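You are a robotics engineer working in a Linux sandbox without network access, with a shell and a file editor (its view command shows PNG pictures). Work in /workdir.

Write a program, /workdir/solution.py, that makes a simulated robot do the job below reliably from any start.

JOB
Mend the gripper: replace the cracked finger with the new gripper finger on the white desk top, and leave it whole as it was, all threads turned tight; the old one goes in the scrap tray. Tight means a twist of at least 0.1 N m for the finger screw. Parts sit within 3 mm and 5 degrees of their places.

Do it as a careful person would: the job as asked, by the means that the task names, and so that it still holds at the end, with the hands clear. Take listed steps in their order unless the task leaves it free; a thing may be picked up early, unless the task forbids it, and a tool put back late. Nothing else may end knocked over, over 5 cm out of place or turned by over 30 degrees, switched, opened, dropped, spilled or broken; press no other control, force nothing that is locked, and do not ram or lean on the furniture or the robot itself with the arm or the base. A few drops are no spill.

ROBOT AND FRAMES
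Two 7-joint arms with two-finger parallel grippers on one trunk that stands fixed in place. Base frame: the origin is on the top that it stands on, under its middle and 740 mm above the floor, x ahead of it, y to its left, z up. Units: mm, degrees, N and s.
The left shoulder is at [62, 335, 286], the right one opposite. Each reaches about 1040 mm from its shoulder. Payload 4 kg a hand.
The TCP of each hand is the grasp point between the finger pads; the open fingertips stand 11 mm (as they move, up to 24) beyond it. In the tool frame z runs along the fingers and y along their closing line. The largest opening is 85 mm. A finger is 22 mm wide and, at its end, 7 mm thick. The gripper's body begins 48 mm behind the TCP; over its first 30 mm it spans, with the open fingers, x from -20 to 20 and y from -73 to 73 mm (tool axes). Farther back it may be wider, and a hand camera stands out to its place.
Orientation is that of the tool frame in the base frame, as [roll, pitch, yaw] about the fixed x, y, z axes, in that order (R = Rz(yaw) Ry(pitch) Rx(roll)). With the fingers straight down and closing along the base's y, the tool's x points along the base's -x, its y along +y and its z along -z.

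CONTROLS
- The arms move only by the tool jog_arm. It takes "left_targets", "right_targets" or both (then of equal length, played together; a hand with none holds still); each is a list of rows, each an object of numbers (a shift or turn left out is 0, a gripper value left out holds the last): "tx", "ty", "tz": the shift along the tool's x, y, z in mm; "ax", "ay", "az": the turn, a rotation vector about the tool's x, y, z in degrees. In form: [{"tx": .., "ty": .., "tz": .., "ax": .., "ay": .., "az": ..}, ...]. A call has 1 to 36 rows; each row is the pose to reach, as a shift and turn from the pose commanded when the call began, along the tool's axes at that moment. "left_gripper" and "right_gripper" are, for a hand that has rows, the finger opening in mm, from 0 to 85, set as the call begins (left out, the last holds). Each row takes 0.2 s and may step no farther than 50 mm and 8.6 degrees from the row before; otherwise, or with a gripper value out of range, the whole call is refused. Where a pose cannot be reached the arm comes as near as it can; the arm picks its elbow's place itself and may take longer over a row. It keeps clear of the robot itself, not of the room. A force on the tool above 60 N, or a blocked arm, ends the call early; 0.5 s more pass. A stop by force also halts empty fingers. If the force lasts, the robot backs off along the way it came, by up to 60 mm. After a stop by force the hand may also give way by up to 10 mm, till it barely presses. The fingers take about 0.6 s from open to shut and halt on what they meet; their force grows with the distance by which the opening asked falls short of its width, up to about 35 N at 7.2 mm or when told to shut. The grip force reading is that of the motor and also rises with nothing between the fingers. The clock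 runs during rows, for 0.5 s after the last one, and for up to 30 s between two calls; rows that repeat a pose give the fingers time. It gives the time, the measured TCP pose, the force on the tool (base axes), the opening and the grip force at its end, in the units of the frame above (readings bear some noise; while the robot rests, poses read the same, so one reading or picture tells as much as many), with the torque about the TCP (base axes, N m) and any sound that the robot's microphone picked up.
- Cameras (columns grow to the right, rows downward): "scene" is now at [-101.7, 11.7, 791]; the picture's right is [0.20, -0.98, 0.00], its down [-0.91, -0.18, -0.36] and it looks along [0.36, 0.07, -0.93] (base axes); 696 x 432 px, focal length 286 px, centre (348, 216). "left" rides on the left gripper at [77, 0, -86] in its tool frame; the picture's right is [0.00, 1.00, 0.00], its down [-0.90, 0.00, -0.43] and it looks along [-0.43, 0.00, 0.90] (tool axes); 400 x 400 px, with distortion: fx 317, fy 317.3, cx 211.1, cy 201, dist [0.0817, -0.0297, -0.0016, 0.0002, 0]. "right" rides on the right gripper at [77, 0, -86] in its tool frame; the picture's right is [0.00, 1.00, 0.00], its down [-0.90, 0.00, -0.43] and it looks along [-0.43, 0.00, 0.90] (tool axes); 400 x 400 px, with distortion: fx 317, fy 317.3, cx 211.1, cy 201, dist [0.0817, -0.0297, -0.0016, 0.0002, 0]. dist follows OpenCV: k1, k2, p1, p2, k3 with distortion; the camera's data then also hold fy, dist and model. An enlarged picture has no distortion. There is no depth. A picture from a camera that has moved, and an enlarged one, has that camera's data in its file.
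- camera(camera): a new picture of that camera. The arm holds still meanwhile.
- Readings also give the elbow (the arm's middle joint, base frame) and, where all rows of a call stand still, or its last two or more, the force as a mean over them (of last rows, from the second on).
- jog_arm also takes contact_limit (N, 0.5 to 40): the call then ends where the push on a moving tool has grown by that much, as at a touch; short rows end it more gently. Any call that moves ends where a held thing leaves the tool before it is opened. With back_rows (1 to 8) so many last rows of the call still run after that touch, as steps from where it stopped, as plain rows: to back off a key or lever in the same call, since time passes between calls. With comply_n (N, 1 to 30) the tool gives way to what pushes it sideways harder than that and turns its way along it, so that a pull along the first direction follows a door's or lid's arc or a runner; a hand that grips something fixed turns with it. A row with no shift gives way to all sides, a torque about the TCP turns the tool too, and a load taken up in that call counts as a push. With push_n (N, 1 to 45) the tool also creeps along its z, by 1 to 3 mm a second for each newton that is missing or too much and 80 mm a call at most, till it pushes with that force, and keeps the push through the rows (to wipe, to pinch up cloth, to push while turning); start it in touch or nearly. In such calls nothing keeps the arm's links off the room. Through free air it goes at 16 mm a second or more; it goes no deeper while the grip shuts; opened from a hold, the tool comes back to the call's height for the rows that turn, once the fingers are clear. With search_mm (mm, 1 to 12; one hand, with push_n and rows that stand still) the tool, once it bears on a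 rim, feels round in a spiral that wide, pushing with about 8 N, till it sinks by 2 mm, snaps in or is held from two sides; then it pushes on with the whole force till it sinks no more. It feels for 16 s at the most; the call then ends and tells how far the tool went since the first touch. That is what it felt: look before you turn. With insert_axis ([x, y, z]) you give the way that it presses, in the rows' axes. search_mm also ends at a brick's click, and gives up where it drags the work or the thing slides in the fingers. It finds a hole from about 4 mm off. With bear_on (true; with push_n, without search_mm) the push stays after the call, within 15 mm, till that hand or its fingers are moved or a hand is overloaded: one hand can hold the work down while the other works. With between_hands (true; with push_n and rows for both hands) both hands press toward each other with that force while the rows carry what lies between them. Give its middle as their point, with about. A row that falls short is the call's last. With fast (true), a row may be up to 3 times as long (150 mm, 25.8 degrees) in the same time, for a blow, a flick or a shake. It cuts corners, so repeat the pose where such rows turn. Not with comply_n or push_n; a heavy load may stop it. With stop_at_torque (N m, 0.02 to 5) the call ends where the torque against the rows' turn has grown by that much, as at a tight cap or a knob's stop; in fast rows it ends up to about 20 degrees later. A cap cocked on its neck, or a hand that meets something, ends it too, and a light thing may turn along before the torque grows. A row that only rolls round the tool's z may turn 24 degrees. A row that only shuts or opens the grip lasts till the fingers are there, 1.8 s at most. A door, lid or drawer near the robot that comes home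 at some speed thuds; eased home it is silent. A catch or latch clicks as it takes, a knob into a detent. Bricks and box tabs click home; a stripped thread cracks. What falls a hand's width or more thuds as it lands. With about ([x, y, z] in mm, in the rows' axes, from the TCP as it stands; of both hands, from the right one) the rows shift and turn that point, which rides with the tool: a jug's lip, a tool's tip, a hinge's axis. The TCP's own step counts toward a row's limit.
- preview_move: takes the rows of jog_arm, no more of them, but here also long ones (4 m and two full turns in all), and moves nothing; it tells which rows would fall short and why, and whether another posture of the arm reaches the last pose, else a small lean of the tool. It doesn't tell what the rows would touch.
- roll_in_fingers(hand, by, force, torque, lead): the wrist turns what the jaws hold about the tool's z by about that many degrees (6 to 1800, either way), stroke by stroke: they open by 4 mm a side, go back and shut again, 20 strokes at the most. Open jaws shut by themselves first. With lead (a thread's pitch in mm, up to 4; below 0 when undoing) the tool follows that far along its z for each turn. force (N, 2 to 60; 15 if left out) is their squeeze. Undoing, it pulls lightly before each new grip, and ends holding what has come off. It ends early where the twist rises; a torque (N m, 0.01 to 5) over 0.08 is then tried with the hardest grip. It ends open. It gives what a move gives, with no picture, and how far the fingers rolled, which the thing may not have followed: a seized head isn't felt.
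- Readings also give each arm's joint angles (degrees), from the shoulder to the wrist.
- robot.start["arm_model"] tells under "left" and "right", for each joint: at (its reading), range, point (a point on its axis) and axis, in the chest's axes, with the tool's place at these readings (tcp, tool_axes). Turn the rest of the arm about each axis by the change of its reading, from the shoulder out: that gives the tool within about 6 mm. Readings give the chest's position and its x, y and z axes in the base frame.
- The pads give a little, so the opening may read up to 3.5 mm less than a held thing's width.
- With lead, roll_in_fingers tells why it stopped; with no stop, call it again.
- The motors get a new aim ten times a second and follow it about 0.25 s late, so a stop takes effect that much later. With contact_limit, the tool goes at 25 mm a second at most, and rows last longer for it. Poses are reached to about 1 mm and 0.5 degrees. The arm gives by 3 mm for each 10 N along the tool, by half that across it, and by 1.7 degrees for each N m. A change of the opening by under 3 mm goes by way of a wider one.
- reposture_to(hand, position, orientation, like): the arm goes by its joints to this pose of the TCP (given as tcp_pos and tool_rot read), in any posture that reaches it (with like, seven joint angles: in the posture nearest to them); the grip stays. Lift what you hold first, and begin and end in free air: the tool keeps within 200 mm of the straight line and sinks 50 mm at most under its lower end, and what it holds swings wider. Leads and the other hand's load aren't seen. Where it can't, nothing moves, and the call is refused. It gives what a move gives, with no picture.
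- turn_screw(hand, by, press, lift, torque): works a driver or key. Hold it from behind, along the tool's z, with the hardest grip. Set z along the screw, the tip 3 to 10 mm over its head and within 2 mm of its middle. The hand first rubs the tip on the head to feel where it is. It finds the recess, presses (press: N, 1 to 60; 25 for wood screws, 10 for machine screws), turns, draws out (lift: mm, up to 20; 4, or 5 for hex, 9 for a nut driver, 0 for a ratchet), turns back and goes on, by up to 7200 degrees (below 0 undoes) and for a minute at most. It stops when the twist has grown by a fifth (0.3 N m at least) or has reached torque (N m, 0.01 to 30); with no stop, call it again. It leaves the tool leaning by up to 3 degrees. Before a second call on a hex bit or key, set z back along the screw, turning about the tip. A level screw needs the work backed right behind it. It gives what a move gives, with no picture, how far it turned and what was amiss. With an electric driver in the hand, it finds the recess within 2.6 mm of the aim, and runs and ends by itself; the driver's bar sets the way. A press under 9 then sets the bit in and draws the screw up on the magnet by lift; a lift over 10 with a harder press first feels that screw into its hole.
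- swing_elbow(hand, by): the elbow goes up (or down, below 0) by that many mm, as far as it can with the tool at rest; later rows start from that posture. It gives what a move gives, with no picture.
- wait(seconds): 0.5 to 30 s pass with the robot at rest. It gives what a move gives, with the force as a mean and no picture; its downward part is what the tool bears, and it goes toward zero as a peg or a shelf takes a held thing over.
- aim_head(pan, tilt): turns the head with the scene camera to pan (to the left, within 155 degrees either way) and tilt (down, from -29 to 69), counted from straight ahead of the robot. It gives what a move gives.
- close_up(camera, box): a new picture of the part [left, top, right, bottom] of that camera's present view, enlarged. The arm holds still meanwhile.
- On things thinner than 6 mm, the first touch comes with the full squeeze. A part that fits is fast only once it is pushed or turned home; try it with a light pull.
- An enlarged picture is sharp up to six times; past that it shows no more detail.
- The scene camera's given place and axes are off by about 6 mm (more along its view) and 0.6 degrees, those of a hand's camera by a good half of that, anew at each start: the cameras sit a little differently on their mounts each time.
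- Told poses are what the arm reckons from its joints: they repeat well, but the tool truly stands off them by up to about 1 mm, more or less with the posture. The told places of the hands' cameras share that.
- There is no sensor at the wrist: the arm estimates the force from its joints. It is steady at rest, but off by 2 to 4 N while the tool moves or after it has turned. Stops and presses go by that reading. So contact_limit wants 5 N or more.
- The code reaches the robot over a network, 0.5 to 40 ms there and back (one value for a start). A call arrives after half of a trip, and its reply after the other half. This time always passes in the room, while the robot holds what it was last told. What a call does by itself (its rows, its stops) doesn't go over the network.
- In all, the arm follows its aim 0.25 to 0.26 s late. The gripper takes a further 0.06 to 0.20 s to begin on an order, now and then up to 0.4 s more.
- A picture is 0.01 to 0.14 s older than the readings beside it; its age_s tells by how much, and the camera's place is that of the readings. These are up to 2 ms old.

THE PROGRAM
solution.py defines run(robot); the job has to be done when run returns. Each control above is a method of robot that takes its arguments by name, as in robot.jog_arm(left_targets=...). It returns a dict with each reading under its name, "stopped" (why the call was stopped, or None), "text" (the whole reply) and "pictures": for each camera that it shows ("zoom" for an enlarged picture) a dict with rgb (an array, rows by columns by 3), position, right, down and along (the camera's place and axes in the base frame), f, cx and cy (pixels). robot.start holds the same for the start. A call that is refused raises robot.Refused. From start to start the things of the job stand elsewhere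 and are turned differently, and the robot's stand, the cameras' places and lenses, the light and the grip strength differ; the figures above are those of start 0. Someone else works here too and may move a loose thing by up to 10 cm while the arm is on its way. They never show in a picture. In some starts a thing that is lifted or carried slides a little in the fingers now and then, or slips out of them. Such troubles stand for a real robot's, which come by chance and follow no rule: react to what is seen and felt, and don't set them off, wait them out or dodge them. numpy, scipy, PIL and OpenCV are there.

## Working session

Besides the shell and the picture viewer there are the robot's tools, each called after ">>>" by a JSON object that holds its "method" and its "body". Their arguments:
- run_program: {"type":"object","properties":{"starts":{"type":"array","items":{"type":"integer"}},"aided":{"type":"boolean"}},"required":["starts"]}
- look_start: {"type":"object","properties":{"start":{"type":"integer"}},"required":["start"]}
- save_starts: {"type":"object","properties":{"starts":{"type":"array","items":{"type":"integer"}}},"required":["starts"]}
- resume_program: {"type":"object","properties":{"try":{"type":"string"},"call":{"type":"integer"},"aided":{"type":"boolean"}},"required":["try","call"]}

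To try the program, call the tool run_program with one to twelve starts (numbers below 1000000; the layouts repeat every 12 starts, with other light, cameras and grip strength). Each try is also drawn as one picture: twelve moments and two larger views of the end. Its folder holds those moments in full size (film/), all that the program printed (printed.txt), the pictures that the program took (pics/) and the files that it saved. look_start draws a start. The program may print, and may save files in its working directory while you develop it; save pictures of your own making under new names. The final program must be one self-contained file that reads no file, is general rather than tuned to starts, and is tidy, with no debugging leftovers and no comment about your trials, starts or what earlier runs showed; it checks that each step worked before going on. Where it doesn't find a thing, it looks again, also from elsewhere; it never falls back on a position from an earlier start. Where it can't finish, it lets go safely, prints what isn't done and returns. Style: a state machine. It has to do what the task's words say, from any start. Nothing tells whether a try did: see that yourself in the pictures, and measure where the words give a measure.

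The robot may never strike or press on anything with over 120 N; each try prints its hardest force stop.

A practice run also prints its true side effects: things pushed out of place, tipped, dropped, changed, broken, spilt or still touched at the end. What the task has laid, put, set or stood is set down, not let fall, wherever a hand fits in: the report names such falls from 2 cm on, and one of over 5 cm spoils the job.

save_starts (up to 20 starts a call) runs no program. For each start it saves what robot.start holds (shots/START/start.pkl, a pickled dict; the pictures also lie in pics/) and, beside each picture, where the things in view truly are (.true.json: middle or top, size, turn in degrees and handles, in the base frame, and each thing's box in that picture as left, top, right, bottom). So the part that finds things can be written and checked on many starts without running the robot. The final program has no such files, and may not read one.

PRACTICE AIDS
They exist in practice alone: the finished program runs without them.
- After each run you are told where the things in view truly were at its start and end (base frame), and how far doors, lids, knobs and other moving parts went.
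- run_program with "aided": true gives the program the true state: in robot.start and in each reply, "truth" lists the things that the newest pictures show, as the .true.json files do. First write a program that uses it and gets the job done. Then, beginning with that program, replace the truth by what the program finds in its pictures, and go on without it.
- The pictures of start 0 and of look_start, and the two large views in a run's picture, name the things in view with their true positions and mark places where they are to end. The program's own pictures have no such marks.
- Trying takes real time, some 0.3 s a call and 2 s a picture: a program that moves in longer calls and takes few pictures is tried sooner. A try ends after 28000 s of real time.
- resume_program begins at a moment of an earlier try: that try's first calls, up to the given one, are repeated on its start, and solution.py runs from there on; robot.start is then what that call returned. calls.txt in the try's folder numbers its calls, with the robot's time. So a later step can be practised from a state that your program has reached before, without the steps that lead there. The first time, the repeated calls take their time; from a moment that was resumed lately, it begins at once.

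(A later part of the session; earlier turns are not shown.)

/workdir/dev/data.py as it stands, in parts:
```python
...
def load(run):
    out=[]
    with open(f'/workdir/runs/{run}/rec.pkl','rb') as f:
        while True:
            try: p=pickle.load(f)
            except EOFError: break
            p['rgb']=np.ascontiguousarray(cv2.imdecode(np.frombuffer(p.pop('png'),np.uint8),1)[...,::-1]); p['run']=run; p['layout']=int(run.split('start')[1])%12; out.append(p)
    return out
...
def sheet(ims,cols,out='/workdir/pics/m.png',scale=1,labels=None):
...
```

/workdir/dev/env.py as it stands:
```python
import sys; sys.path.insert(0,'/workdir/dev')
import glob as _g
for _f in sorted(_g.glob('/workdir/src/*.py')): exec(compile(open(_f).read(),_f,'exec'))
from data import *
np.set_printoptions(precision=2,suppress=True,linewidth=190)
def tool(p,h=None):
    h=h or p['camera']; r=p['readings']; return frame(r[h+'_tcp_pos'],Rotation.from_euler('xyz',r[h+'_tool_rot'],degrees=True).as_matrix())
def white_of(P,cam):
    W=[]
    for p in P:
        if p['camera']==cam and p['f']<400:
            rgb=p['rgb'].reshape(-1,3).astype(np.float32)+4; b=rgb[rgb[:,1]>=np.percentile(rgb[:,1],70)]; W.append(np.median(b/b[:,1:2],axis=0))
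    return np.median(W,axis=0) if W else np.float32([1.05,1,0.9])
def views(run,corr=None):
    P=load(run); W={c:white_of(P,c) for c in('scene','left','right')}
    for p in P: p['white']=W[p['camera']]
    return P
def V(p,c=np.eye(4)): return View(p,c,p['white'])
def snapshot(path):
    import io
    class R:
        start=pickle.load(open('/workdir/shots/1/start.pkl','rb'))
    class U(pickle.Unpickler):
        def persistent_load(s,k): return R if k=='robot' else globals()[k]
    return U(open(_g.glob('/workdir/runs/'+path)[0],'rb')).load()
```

>>> {"method": "resume_program", "body": {"try": "039_start47", "call": 213, "aided": true}}

```text
start 47: the program ran to its end; ended at 597 s after 72 calls; force stops 0; side effects: gr driver is still touched; picture: runs/041_start47/film.png
truly, at the start (base frame, mm): gripper finger middle [222.0, -95.0, 35.0], turned -131.0 degrees; gripper finger middle [110.0, -29.0, 109.0], turned -90.0 degrees; cracked finger middle [110.0, 69.0, 109.0], turned 90.0 degrees; scrap tray top [53.0, -170.0, 4.0], turned 95.0 degrees; screw holder middle [244.0, 67.0, 7.0], turned 103.0 degrees; cross screwdriver middle [226.0, 225.0, 15.0], turned 161.0 degrees
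truly, at the end (base frame, mm): gripper finger middle [222.0, -95.0, 35.0], turned -131.0 degrees; gripper finger middle [110.0, -29.0, 109.0], turned -90.0 degrees; finger screw middle [110.0, -27.0, 77.0], turned 90.0 degrees; finger screw middle [110.0, -49.0, 77.0], turned 90.0 degrees; cracked finger middle [53.0, -171.0, 39.0], turned -150.0 degrees; scrap tray top [53.0, -170.0, 4.0], turned 95.0 degrees; cross screwdriver middle [372.0, -292.0, 417.0], turned -172.0 degrees
== take_old_finger call 213 t 478 cpu 1
== scrap_old_finger call 222 t 495 cpu 2
short -0.0999999999999801
== take_new_finger call 230 t 511 cpu 3
take_new_finger: the new finger does not stay where it was seen
Traceback (most recent call last):
  File "solution.py", line 1742, in run
    try: job.run()
         ~~~~~~~^^
  File "solution.py", line 1344, in run
    self.state = getattr(self, self.state)()
                 ~~~~~~~~~~~~~~~~~~~~~~~~~^^
  File "solution.py", line 1732, in g
    return f(self)
  File "solution.py", line 1584, in take_new_finger
    return self.take_loose_finger("new finger", self.new_finger_ways)
           ~~~~~~~~~~~~~~~~~~~~~~^^^^^^^^^^^^^^^^^^^^^^^^^^^^^^^^^^^^
  File "solution.py", line 1558, in take_loose_finger
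    best = bench.approach(thing, options, FINGER_OPEN)
  File "solution.py", line 939, in approach
    raise Trouble(f"the {thing} does not stay where it was seen")
<run_path>.Trouble: the new finger does not stay where it was seen

end call 285 t 596.7
```

```bash
cd /workdir; grep -v "^==" runs/041_start47/log.txt | head -48 | cut -c1-190; cat > /tmp/a.py <<'E'
exec(open('/workdir/dev/env.py').read())
P=load('041_start47'); Q=[p for p in P if p['camera']!='scene'][:4]
sheet([p['rgb'] for p in Q],4,labels=[p['n'] for p in Q])
E
python3 /tmp/a.py
```

```text
  214 repos t 482.1 r [334.6, -69.2, 444.6] [178.5, 1.7, 71.6] F [0.6, 0.3, 0.0] op 32.4 38.3 q [22, 12, -32, 69, 8, 101, 20] like [20, 11, -34, 70, 9, 101, 20]  
  215 repos t 484.3 r [377.4, -291.4, 470.6] [180.0, 0.0, 7.0] F [0.5, -0.1, -0.9] op 32.4 38.8 q [2, 2, -4, 74, 0, 104, 0] like [7, 2, 0, 75, 0, 104, 0]  
  216 repos t 488.7 l [110.3, 44.1, 229.0] [179.9, -0.2, -89.9] F [3.1, 1.6, 1.1] op 46.0 0.1 q [75, 3, -4, 119, 0, 58, 10] like [80, 3, 0, 119, 0, 58, 10]  
  217 jog_a t 489.6 l [110.3, 44.1, 228.9] [179.9, -0.2, -89.9] F [2.8, 1.6, 1.1] op 38.0 0.2 q [75, 3, -4, 119, 0, 58, 10]   
  218 jog_a t 490.5 l [110.5, 44.1, 176.8] [179.9, 0.0, -89.9] F [2.7, 1.7, 0.0] op 38.0 0.1 q [80, 8, 0, 125, 0, 47, 10]   
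  219 jog_a t 491.4 l [110.5, 44.5, 148.8] [179.9, -0.1, -89.9] F [2.0, 0.1, 0.4] op 38.0 0.0 q [80, 12, 0, 128, 0, 40, 10]   
  220 jog_a t 492.5 l [110.5, 44.4, 149.0] [179.9, -0.1, -89.9] F [2.0, 0.9, 1.4] op 22.0 40.6 q [80, 12, 0, 128, 0, 40, 10]   
  221 jog_a t 494.0 l [110.3, 43.8, 163.3] [179.9, -0.2, -89.9] F [-0.2, -0.4, -1.1] op 22.0 40.9 q [80, 10, 0, 126, 0, 44, 10]   
PRESS short -0.30
  222 jog_a t 495.4 l [110.3, 44.1, 229.0] [179.9, -0.1, -89.9] F [1.5, 0.4, -0.8] op 22.0 40.8 q [79, 3, -1, 119, 0, 58, 10]   
  223 repos t 497.1 r [299.8, -330.3, 469.7] [-179.8, 0.1, 0.0] F [-0.3, 1.6, -1.0] op 32.4 38.1 q [-1, -9, -1, 84, 0, 104, 1] like [0, -9, 0, 84, 0, 104, 0]  
  224 repos t 504.4 l [71.9, -169.3, 278.7] [-180.0, -0.1, 29.7] F [2.6, 0.2, -0.3] op 22.0 41.0 q [89, 27, 1, 76, 0, 77, -118] like [89, 27, 0, 76, 0, 77, -119]  
  225 close_up left t None
CAND tray [(0.98, '[  52.  -171.1    0. ] yaw 95.3 tilt 0')]
  226 jog_a t 506.7 l [74.2, -159.0, 92.6] [-180.0, 0.0, 29.7] F [1.2, 1.1, -1.0] op 22.0 41.2 q [89, 38, 1, 95, 0, 47, -118]   
  227 jog_a t 508.4 l [74.0, -158.9, 78.9] [-179.9, -0.1, 29.7] F [1.3, 0.4, 5.7] op 22.0 40.8 q [89, 39, 1, 96, 0, 45, -117]   
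PRESS short 1.90
  228 jog_a t 509.1 l [73.9, -158.9, 78.9] [-179.9, -0.1, 29.7] F [1.0, -0.2, 2.4] op 22.0 40.4 q [89, 39, 1, 96, 0, 45, -118]   
  229 jog_a t 510.2 l [73.9, -158.8, 78.4] [-180.0, -0.1, 29.7] F [0.8, -0.9, 1.5] op 37.6 0.1 q [89, 40, 1, 96, 0, 45, -118]   
  230 jog_a t 511.3 l [74.0, -158.6, 139.4] [-180.0, 0.0, 29.7] F [1.6, -0.2, 0.8] op 37.6 0.1 q [89, 34, 1, 92, 0, 54, -118]   
short -0.0999999999999801
  231 repos t 513.2 l [237.4, -86.1, 204.9] [-179.9, 0.0, 50.5] F [-0.8, -0.6, 1.3] op 37.6 0.1 q [67, 25, 0, 94, 0, 61, -117] like [67, 25, 0, 94, 0, 61, -118]  
  232 jog_a t 513.9 l [236.4, -86.1, 205.2] [-179.9, 0.0, 50.5] F [-0.8, 0.0, 1.4] op 37.6 0.1 q [67, 25, 0, 94, 0, 61, -117]   
  233 close_up left t None
CAND new finger [(0.77, '[ 214.4 -105.     0. ] yaw -129.9 tilt 0')]
  234 repos t 520.8 l [377.8, 291.2, 429.9] [179.9, -0.2, -6.8] F [0.7, -0.9, 1.1] op 37.6 0.0 q [16, 1, 10, 83, 0, 96, 0] like [7, 1, 0, 83, 0, 96, 0]  
  235 repos t 522.1 r [378.3, -290.9, 469.9] [179.9, 0.2, 7.1] F [0.4, -0.5, -0.9] op 32.4 37.8 q [3, 2, -4, 74, 0, 104, 0] like [7, 2, 0, 75, 0, 104, 0]  
  236 close_up scene t None
  237 close_up scene t None
  238 close_up scene t None
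  239 close_up scene t None
  240 close_up scene t None
CAND new finger [(0.97, '[ 220.6 -105.6    0. ] yaw -128.5 tilt 0')]
  241 repos t 529.5 l [236.0, -86.6, 204.7] [-180.0, -0.3, 51.2] F [0.4, -0.9, 0.9] op 37.6 0.0 q [68, 25, 2, 94, -1, 61, -118] like [67, 25, 0, 94, 0, 61, -119]  
  242 jog_a t 530.2 l [236.2, -86.5, 204.9] [-180.0, -0.2, 51.2] F [0.0, -0.7, 0.1] op 37.6 0.0 q [68, 25, 2, 94, -1, 61, -118]   
  243 close_up left t None
CAND new finger [(0.78, '[ 214.4 -104.8    0. ] yaw -130.6 tilt 0')]
  244 repos t 537.1 l [377.8, 291.2, 429.4] [-180.0, -0.2, -6.7] F [0.1, -0.6, 0.5] op 37.6 0.1 q [14, 1, 7, 83, 0, 96, 0] like [7, 1, 0, 83, 0, 96, 0]  
  245 close_up scene t None
  246 close_up scene t None
  247 close_up scene t None
  248 close_up scene t None
  249 close_up scene t None
CAND new finger [(0.97, '[ 220.9 -105.3    0. ] yaw -128.4 tilt 0')]
  250 repos t 544.5 l [236.3, -85.7, 204.9] [179.9, -0.2, 51.4] F [1.2, -0.6, 0.7] op 37.6 0.0 q [67, 25, 0, 94, 0, 61, -118] like [67, 25, 0, 94, 0, 61, -119]  
  251 jog_a t 545.2 l [236.5, -85.7, 205.1] [179.8, -0.2, 51.4] F [0.8, -1.0, 1.1] op 37.6 0.1 q [67, 25, 0, 94, 0, 61, -118]   
  252 close_up left t None
CAND new finger [(0.78, '[ 209.8 -111.4    0. ] yaw -129.2 tilt 0')]
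```

View /workdir/pics/m.png

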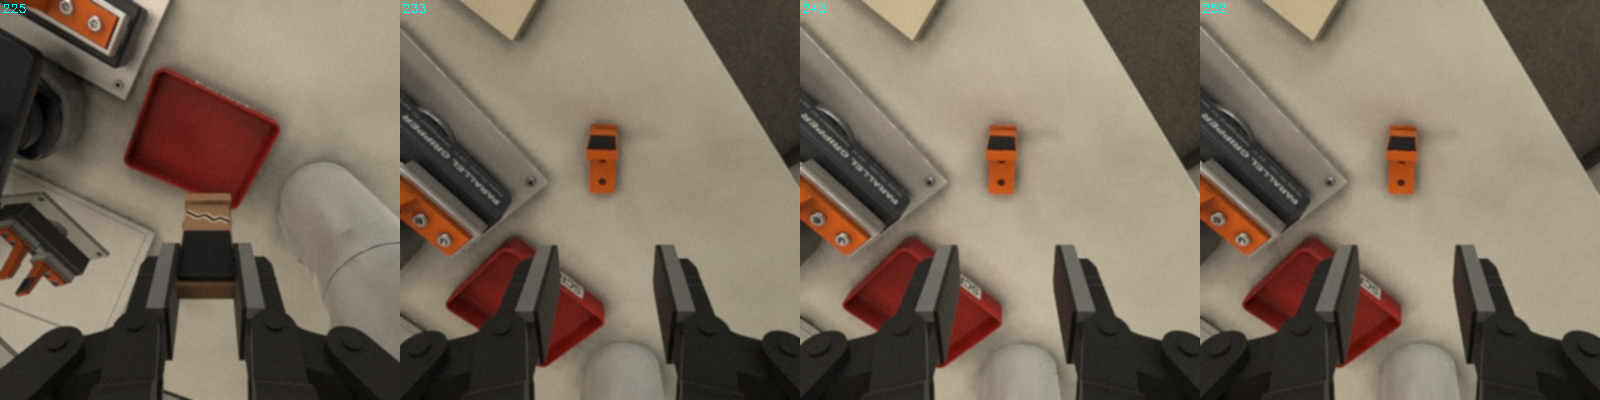

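```bash
cd /workdir; wc -l src/*.py; cat dev/mkdev.sh; cat dev/mk.sh; cat src/a_geometry.py src/b_motion.py
```

```text
  114 src/a_geometry.py
  377 src/b_motion.py
  306 src/c_vision.py
  181 src/d_bench.py
  300 src/e_driver.py
  397 src/f_job.py
 1675 total
#!/bin/bash
# usage: mkdev.sh [snapshot.pkl|-] [extra files]
cd /workdir; S=$1; shift
echo "" > /tmp/res.py
if [ -n "$S" ] && [ "$S" != "-" ]; then python3 -c "
import base64,zlib;print('RESUME=%r'%base64.b64encode(zlib.compress(open('$S','rb').read())).decode())" > /tmp/res.py; fi
dev/mk.sh dev/dbg.py dev/rec.py dev/snap.py dev/spy.py /tmp/res.py "$@"
#!/bin/bash
# usage: mk.sh extra files... ; builds solution.py from all of src + given files
cd /workdir; cat src/*.py "$@" > solution.py; python3 -m py_compile solution.py
import itertools
from collections import Counter, namedtuple

import cv2
import numpy as np
from scipy import ndimage
from scipy.optimize import least_squares, minimize
from scipy.sparse.csgraph import dijkstra
from scipy.spatial.transform import Rotation


class Trouble(Exception):
    """A step did not work; the state machine decides what follows."""


class Refusal(Trouble):
    """The robot refused a call, and nothing moved."""


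class Slip(Trouble):
    """The held thing has left the fingers."""

    def __init__(self, thing, hand):
        super().__init__(f"the {thing} slipped out of the {hand.name} hand")
        self.thing, self.hand = thing, hand


# ---------------------------------------------------------------- geometry
# Poses are 4x4 matrices in the base frame; lengths in mm, angles in degrees.

def frame(position=(0, 0, 0), rotation=None):
    pose = np.eye(4)
    pose[:3, 3] = position
    if rotation is not None:
        pose[:3, :3] = rotation
    return pose


def shift(x=0.0, y=0.0, z=0.0):
    return frame((x, y, z))


def turn(x=0.0, y=0.0, z=0.0):
    return frame(rotation=Rotation.from_rotvec([x, y, z], degrees=True).as_matrix())


def level(position, yaw):
    """An upright frame whose x axis points to the azimuth yaw."""
    return frame(position) @ turn(z=yaw)


def downward(position, azimuth):
    """A tool pose with the fingers straight down and the camera toward azimuth."""
    return level(position, azimuth) @ turn(x=180)


def raised(pose, by):
    return shift(z=by) @ pose


def inverse(pose):
    return np.linalg.inv(pose)


def apply(pose, points):
    return np.asarray(points, float) @ pose[:3, :3].T + pose[:3, 3]


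def difference(start, end):
    """Shift and rotation vector from start to end, in the axes of start."""
    step = inverse(start) @ end
    return step[:3, 3], Rotation.from_matrix(step[:3, :3]).as_rotvec(degrees=True)


def between(start, end, share):
    offset, spin = difference(start, end)
    return start @ frame(offset * share) @ turn(*spin * share)


def norm(vector):
    return np.linalg.norm(vector, axis=-1)


def unit(vector):
    return vector / np.maximum(norm(vector), 1e-9)[..., None]


def heading(vector):
    return float(np.degrees(np.arctan2(vector[1], vector[0])))


def wrap(angle):
    return (angle + 180) % 360 - 180


def distance(first, second):
    """How far two poses stand apart, a degree counting as a millimetre."""
    offset, spin = difference(first, second)
    return norm(offset) + norm(spin)


def balls_along(start, end, count, radius):
    """Rows of (x, y, z, radius) that stand for a rod."""
    return np.c_[np.linspace(start, end, count), np.full(count, radius)]


def moved_balls(pose, balls):
    return np.c_[apply(pose, balls[:, :3]), balls[:, 3]]


def gap_to_boxes(points, boxes):
    """How far each point stands from the nearest of the (pose, half sizes)."""
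    return np.min([norm(np.maximum(np.abs(apply(inverse(pose), points)) - half, 0)) for pose, half in boxes], axis=0)


# ---------------------------------------------------------------- the arms and the room

UPPER_ARM, FOREARM, WRIST_TO_TCP = 421.0, 314.4, 310.0
JOINT_SIGNS = {"left": (-1, 1, 1, 1, 1, 1, 1), "right": (1, 1, -1, 1, -1, 1, -1)}
SWIVELS = np.radians([0, -10, 10, -22, 22, -36, 36, -52, 52])
FINGERTIP = 24.0            # how far the nearly shut fingertips stand beyond the TCP
LOW_ROOM = 275.0            # below this height, unknown things may stand around the work
SHOULDER_ROOM = 405.0       # the robot itself takes up this much to each side
BUSY = 8.0                  # the cost of freeing a hand, in the measure of the postures' costs
NOTHING = np.zeros((0, 4))
HAND_BALLS = np.vstack([
    balls_along((0, 0, -310), (0, 0, -190), 4, 46), balls_along((0, 0, -160), (0, 0, -100), 3, 41),
    balls_along((56, -24, -142), (56, 24, -142), 2, 28), [[88, 0, -93, 23], [-34, 0, -98, 25]],
    balls_along((0, -18, -60), (0, 18, -60), 2, 22), balls_along((0, -56, -76), (0, 56, -76), 2, 15)])
BODY = 8 + len(HAND_BALLS)  # so many balls stand for an arm and its hand; those of fingers and load follow
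MAST_BALLS = balls_along((0, 0, 113), (-150, 0, 790), 24, 22)
MAST_BOXES = [(level((0, 0, 25), 0), (48, 48, 25)), (level((0, 0, 72), 0), (34, 34, 23)),
              (level((-6, 0, 105), 0), (84, 26, 10))]


def spin_matrices(axis, angles):
    cos, sin = np.cos(angles), np.sin(angles)
    first, second = (0, 1) if axis == 2 else (2, 0)
    matrices = np.zeros(angles.shape + (3, 3))
    matrices[..., axis, axis] = 1
    matrices[..., first, first] = matrices[..., second, second] = cos
    matrices[..., second, first], matrices[..., first, second] = sin, -sin
    return matrices


def zyz_branches(matrices):
    """Both sets of z-y-z angles of each rotation, stacked on the last axis but one."""
    middle = np.arccos(np.clip(matrices[..., 2, 2], -1, 1))
    first = np.arctan2(matrices[..., 1, 2], matrices[..., 0, 2])
    last = np.arctan2(matrices[..., 2, 1], -matrices[..., 2, 0])
    return np.stack([np.stack([first, middle, last], -1),
                     np.stack([first + np.pi, -middle, last + np.pi], -1)], -2)


class Arm:
    """Shoulder-elbow-wrist model of an arm, close enough to choose postures and paths."""

    def __init__(self, name, start):
        model = start["arm_model"][name]
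        self.shoulder = np.array(start["chest position"]) + (*model["point"][0][:2], 0)
        self.limits = np.array(model["range"], float)
        self.signs = np.array(JOINT_SIGNS[name])
        self.column = balls_along((*self.shoulder[:2], 20), self.shoulder, 8, 52)
        self.upright = balls_along(self.shoulder, self.shoulder + (0, 0, UPPER_ARM), 10, 52)    # when parked

    def postures(self, poses):
        """Joint angles [pose, option, 7] for each elbow place and branch; NaN out of reach."""
        rotations = poses[:, None, :3, :3]
        line = poses[:, None, :3, 3] - WRIST_TO_TCP * rotations[..., 2] - self.shoulder
        length, along = norm(line)[..., None], unit(line)
        ahead = (UPPER_ARM ** 2 - FOREARM ** 2 + length ** 2) / (2 * length)
        radius = np.sqrt(np.maximum(UPPER_ARM ** 2 - ahead ** 2, 1.0))
        up = unit((0, 0, 1) - along * along[..., 2:])
        aside = np.cos(SWIVELS)[:, None] * up + np.sin(SWIVELS)[:, None] * np.cross(along, up)
        elbow = ahead * along + radius * aside
        upper, fore = unit(elbow), unit(line - elbow)
        hinge = unit(np.cross(upper, fore))
        at_elbow = np.stack([np.cross(hinge, upper), hinge, upper], -1)
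        bend = np.arccos(np.clip((upper * fore).sum(-1), -1, 1))
        at_wrist = at_elbow @ spin_matrices(1, bend)
        joints = np.empty(bend.shape + (2, 2, 7))
        joints[..., :3] = zyz_branches(at_elbow)[..., :, None, :]
        joints[..., 3] = bend[..., None, None]
        joints[..., 4:] = zyz_branches(at_wrist.swapaxes(-1, -2) @ (rotations * (-1, -1, 1)))[..., None, :, :]
        joints = wrap(np.degrees(joints) * self.signs).reshape(len(poses), -1, 7)
        joints[np.abs(ahead[:, 0, 0]) >= UPPER_ARM] = np.nan
        return joints

    def skeleton(self, joints):
        """Elbow, wrist, TCP and tool axes at these joint angles."""
        angles = np.radians(joints * self.signs)
        chain = list(itertools.accumulate(
            (spin_matrices(2 - i % 2, angles[..., i]) for i in range(7)), np.matmul))
        elbow = self.shoulder + UPPER_ARM * chain[2][..., 2]
        wrist = elbow + FOREARM * chain[4][..., 2]
        return elbow, wrist, wrist + WRIST_TO_TCP * chain[6][..., 2], chain[6] * (-1, -1, 1)

    def balls(self, joints, tool_balls):
        """Centres [..., n, 3] and radii of the balls that stand for the moving arm and its tool."""
        elbow, wrist, tcp, axes = self.skeleton(joints)
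        links = [self.shoulder + (elbow - self.shoulder) * s for s in (0.45, 0.65, 0.85, 1)]
        links += [elbow + (wrist - elbow) * s for s in (0.2, 0.4, 0.6, 0.8)]
        tool = tcp[..., None, :] + tool_balls[:, :3] @ axes.swapaxes(-1, -2)
        return np.concatenate([np.stack(links, -2), tool], -2), np.r_[[50] * 8, tool_balls[:, 3]]

    def strain(self, joints):
        """A cost that grows toward the ends of the joints' ranges."""
        share = (joints - self.limits.mean(1)) / (np.diff(self.limits)[:, 0] / 2)
        within = ((joints > self.limits[:, 0] + 4) & (joints < self.limits[:, 1] - 4)).all(-1)
        return np.where(within, 3 * (share ** 10).sum(-1) + 0.5 * (share[..., [2, 4]] ** 2).sum(-1), np.inf)


class Room:
    """What the arms must keep off: the desk, the mast, the known things and all unknown ground."""

    def __init__(self):
        self.things = {}        # name -> list of (pose, half sizes)
        self.sides = np.array([-SHOULDER_ROOM, SHOULDER_ROOM])      # beyond these, a wall may stand

    def free_ground(self):
        """Half planes (normals, offsets) of the outline of the desk area that the work takes up."""
        corners = [apply(pose, np.array(half) * (sx, sy, 0))[:2] for boxes in self.things.values()
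                   for pose, half in boxes for sx in (-1, 1) for sy in (-1, 1)]
        angles = np.radians(np.arange(0, 360, 15))
        normals = np.c_[np.cos(angles), np.sin(angles)]
        return normals, (np.array(corners) @ normals.T).max(0) if corners else np.full(len(normals), -1e4)

    def boxes(self, but=()):
        return MAST_BOXES + [box for name, boxes in self.things.items() if name not in but for box in boxes]

    def clearance(self, centres, radii, balls, near=()):
        """The least gap between each set of balls and the room; fingers and load may touch the near things."""
        normals, offsets = self.free_ground()
        height = centres[..., 2]
        outside = (centres[..., :2] @ normals.T - offsets).max(-1)
        gap = np.maximum(height - LOW_ROOM, 0.9 * (95 + 0.45 * height - outside))
        gap[..., :BODY] = np.minimum(gap, height)[..., :BODY]
        gap = np.minimum(gap, np.minimum(centres[..., 1] - self.sides[0], self.sides[1] - centres[..., 1]))
        gap = np.minimum(gap, gap_to_boxes(centres, self.boxes(but=near)))
        if near:
            gap[..., :BODY] = np.minimum(gap[..., :BODY], gap_to_boxes(centres[..., :BODY, :], self.boxes()))
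        squares = (centres ** 2).sum(-1)[..., None] - 2 * centres @ balls[:, :3].T + (balls[:, :3] ** 2).sum(-1)
        gap = np.minimum(gap, (np.sqrt(np.maximum(squares, 0)) - balls[:, 3]).min(-1))
        return (gap - radii).min(-1)


class Link:
    """The robot's controls, with the newest readings."""

    def __init__(self, robot):
        self.robot = robot
        self.readings = dict(robot.start)

    def call(self, control, **arguments):
        try:
            reply = getattr(self.robot, control)(**arguments)
        except self.robot.Refused as refusal:
            raise Refusal(f"{control} was refused: {refusal}") from None
        self.readings.update(reply)
        return reply


class Hand:
    """One arm with its gripper: straight moves, touches and checked travel."""

    def __init__(self, name, link, room):
        self.name, self.link, self.room = name, link, room
        self.arm = Arm(name, link.robot.start)
        side = np.sign(self.arm.shoulder[1])
        self.parkings = [level((*self.arm.shoulder[:2], 430), side * outward) @ downward((reach, 0, 0), 0)
                         for outward, reach in ((-7, 320), (0, 240), (30, 260), (60, 250), (90, 240))]
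        self.home = self.parkings[0]
        self.other = None
        self.held, self.load = None, NOTHING        # the held thing's name, and its balls in the tool frame
        self.aim = self.pose                        # the pose last commanded

    def reading(self, what):
        return np.array(self.link.readings[f"{self.name}_{what}"], float)

    @property
    def pose(self):
        axes = Rotation.from_euler("xyz", self.reading("tool_rot"), degrees=True).as_matrix()
        return frame(self.reading("tcp_pos"), axes)

    @property
    def opening(self):
        return float(self.reading("opening"))

    @property
    def joints(self):
        return self.reading("joint angles")

    @property
    def busy(self):
        """What it costs to free this hand for other work."""
        return BUSY if self.held else 0.0

    # planning

    def tool_balls(self, opening=None, load=None):
        half = (self.opening if opening is None else opening) / 2
        finger = [(x, half + 3, z, 5.5) for x in (-6, 6) for z in (16, 0)]
        finger += [(0, half + 18, -26, 14), (0, half / 2 + 37, -52, 14)]
        fingers = [(x, side * y, z, radius) for side in (-1, 1) for x, y, z, radius in finger]
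        return np.vstack([HAND_BALLS, fingers, self.load if load is None else load])

    def body(self, joints=None, opening=None, load=None):
        """The balls of the arm and its tool in one or more postures."""
        centres, radii = self.arm.balls(self.joints if joints is None else joints, self.tool_balls(opening, load))
        return np.c_[centres.reshape(-1, 3), np.resize(radii, centres.size // 3)]

    def clearance(self, joints, tool_balls, others, near=()):
        """Gap to the room and to the other arm's balls; to the own column for all but the upper arm."""
        centres, radii = self.arm.balls(joints, tool_balls)
        balls = np.vstack([MAST_BALLS, self.other.arm.column, others])
        own = norm(centres[..., 8:, None, :] - self.arm.column[:, :3]) - self.arm.column[:, 3]
        return np.minimum(self.room.clearance(centres, radii, balls, near), (own.min(-1) - radii[8:]).min(-1))

    def elbow_room(self, joints):
        """The gap between the arm's two long links and all else."""
        centres, radii = self.arm.balls(joints, HAND_BALLS)
        return self.room.clearance(centres[:8], radii[:8], np.vstack([MAST_BALLS, self.other.arm.column, self.other.body()]))

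    def plan(self, poses, opening=None, load=None, near=(), others=None):
        """Cost and joint angles of the best posture for all these poses, with the other arm parked."""
        joints = self.arm.postures(np.array(poses))
        cost = self.arm.strain(joints).max(0) + np.repeat(SWIVELS ** 2 * 2, 4)
        cost[(np.abs(np.diff(joints, axis=0)) > 150).any((0, 2))] = np.inf
        usable = np.isfinite(cost)
        if usable.any():
            others = self.other.arm.upright if others is None else others
            gap = self.clearance(joints[:, usable], self.tool_balls(opening, load), others, near).min(0)
            cost[usable] += np.where(gap > 2, (np.maximum(30 - gap, 0) / 14) ** 2, np.inf)
        best = int(np.argmin(cost))
        return cost[best], joints[:, best]

    # straight moves

    def check(self, stopped):
        for hand in (self, self.other):
            if hand.held and (hand.opening < 3 or hand is self and "left the tool" in (stopped or "")):
                thing, hand.held, hand.load = hand.held, None, NOTHING
                raise Slip(thing, hand)

    def play(self, poses, grip=None, **options):
        """Passes through the poses, a row each; returns why it stopped, or None."""
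        for first in range(0, len(poses), 36):
            part = poses[first:first + 36]
            rows = [dict(zip(("tx", "ty", "tz", "ax", "ay", "az"), map(float, np.r_[difference(self.aim, pose)])))
                    for pose in part]
            if grip is not None:
                options[f"{self.name}_gripper"] = float(grip)
            reply = self.link.call("jog_arm", **{f"{self.name}_targets": rows}, **options)
            short = "out of reach" in reply["text"]
            self.aim = self.pose if reply["stopped"] or short else part[-1]
            self.check(reply["stopped"])
            if short:
                raise Trouble(f"the {self.name} hand fell short of its aim")
            if reply["stopped"]:
                return reply["stopped"]
        return None

    def line(self, target, step=45.0):
        offset, spin = difference(self.aim, target)
        count = max(1, int(np.ceil(max(norm(offset) / step, norm(spin) / 8.3))))
        return [between(self.aim, target, (i + 1) / count) for i in range(count)]

    def move(self, target, grip=None, step=45.0, **options):
        """A straight move through free air."""
        stopped = self.play(self.line(target, step), grip, **options)
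        if stopped:
            raise Trouble(f"the {self.name} hand was stopped: {stopped}")

    def touch(self, target, force, step=3.0):
        """Moves slowly toward the target; tells whether something was met on the way."""
        return self.play(self.line(target, step), contact_limit=force) is not None

    def press(self, target, limit=14.0):
        """Leans toward a target just inside a surface; returns by how much the hand stays short of it."""
        way = unit(target[:3, 3] - self.aim[:3, 3])
        self.touch(target, limit)
        return float((target[:3, 3] - self.pose[:3, 3]) @ way)

    def feel(self, target):
        """Moves slowly toward the target until the hand bears on something; tells whether it does."""
        ahead = frame(2.5 * unit(target[:3, 3] - self.aim[:3, 3]))
        while self.touch(target, 6, 2.0):
            if self.press(ahead @ self.pose) > 1.4:
                return True
            if (target[:3, 3] - self.aim[:3, 3]) @ ahead[:3, 3] <= 0:
                break
        return False

    def take(self, thing, widths, load):
        """Shuts the fingers on a thing whose width lies in the given range."""
        self.play([self.aim], 0)
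        if not widths[0] < self.opening < widths[1]:
            found = self.opening
            self.release(min(widths[1] + 14, 85))
            raise Trouble(f"the {self.name} hand shut to {found:.0f} mm and has not got the {thing}")
        self.held, self.load = thing, load

    def release(self, opening):
        self.held, self.load = None, NOTHING
        self.play([self.aim], opening)

    # travel by the joints

    def reposture(self, target, joints):
        """One leg by the joints; tells whether the robot agreed to it."""
        angles = Rotation.from_matrix(target[:3, :3]).as_euler("xyz", degrees=True)
        try:
            reply = self.link.call("reposture_to", hand=self.name, position=target[:3, 3].tolist(),
                                   orientation=angles.tolist(), like=joints.tolist())
        except Refusal:
            return False
        self.aim = self.pose if reply["stopped"] else target
        self.check(reply["stopped"])
        if reply["stopped"]:
            raise Trouble(f"the {self.name} hand was stopped: {reply['stopped']}")
        return True

    def leg_cost(self, start, end, others):
        """The cost of going straight by the joints between two postures; infinite if unsafe."""
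        path = np.linspace(start, end, 21)
        tcp = self.arm.skeleton(path)[2]
        if norm(tcp - np.linspace(tcp[0], tcp[-1], 21)).max() > 170 or tcp[:, 2].min() < tcp[[0, -1], 2].min() - 35:
            return np.inf
        gaps = self.clearance(path, self.tool_balls(), others)
        wanted = np.minimum(np.minimum(gaps[0] - 3 + 0.15 * norm(tcp - tcp[0]),
                                       gaps[-1] - 3 + 0.15 * norm(tcp - tcp[-1])), 35)
        lack = np.maximum(wanted - gaps, 0).max()
        return np.inf if lack > 20 else 25 + np.abs(end - start).max() + lack ** 2

    def waypoints(self, start, goal, others):
        """Clear poses above the way between two postures, each with a posture to match."""
        wishes = [(self.home, start), (self.home, goal)]
        for share in (0, 0.5, 1):
            like = start + share * (goal - start)
            pose = frame(*self.arm.skeleton(like)[2:])
            inward = (*unit(self.home[:2, 3] - pose[:2, 3]), 0)
            wishes += [(frame(np.multiply(inward, across) + (0, 0, up)) @ pose, like)
                       for across, up in ((0, 80), (0, 170), (90, 120), (150, 260))]
        for pose, like in wishes:
            options = self.arm.postures(pose[None])[0]
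            cost = self.arm.strain(options) + np.nan_to_num(norm(options - like)) / 30
            best = options[np.argmin(cost)]
            if np.isfinite(cost.min()) and self.clearance(best, self.tool_balls(), others) > 25:
                yield pose, best

    def travel(self, target, joints):
        """Goes by the joints to a pose in free air, by way of higher poses where need be."""
        others = self.other.body()
        stops = [(self.pose, self.joints), (target, joints)] + list(self.waypoints(self.joints, joints, others))
        costs = np.zeros((len(stops), len(stops)))
        for i, k in itertools.combinations(range(len(stops)), 2):
            costs[i, k] = costs[k, i] = self.leg_cost(stops[i][1], stops[k][1], others)
        here = 0
        while here != 1:
            following = dijkstra(costs, indices=1, return_predecessors=True)[1][here]
            if following < 0:
                raise Trouble(f"no clear way for the {self.name} arm")
            if self.reposture(*stops[following]):
                here = following
            else:
                costs[here, following] = costs[following, here] = np.inf

    def gap_to(self, balls, joints=None):
        own = self.body(joints)
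        return (norm(own[:, None, :3] - balls[:, :3]) - own[:, None, 3] - balls[:, 3]).min()

    def park(self, away_from):
        """Goes to the parking place that keeps best out of the way of these balls."""
        def cost(option):
            _, (effort, (joints,)) = option
            if not np.isfinite(effort):
                return np.inf
            return effort + (max(150 - self.gap_to(away_from, joints), 0) / 35) ** 2 + norm(joints - self.joints) / 200

        poses = [raised(pose, 40 if self.held else 0) for pose in self.parkings]
        best = min(((pose, self.plan([pose], others=NOTHING)) for pose in poses), key=cost)
        if not np.isfinite(cost(best)):
            raise Trouble(f"no place to park the {self.name} arm")
        pose, (_, (joints,)) = best
        if distance(self.pose, pose) > 10:
            self.travel(pose, joints)

    def go(self, target, postures):
        """Travels to the first of the planned postures, once the other arm is out of the way of them all."""
        self.other.park(self.body(np.vstack([postures, np.linspace(self.joints, postures[0], 4)[1:]])))
        self.travel(target, postures[0])
```

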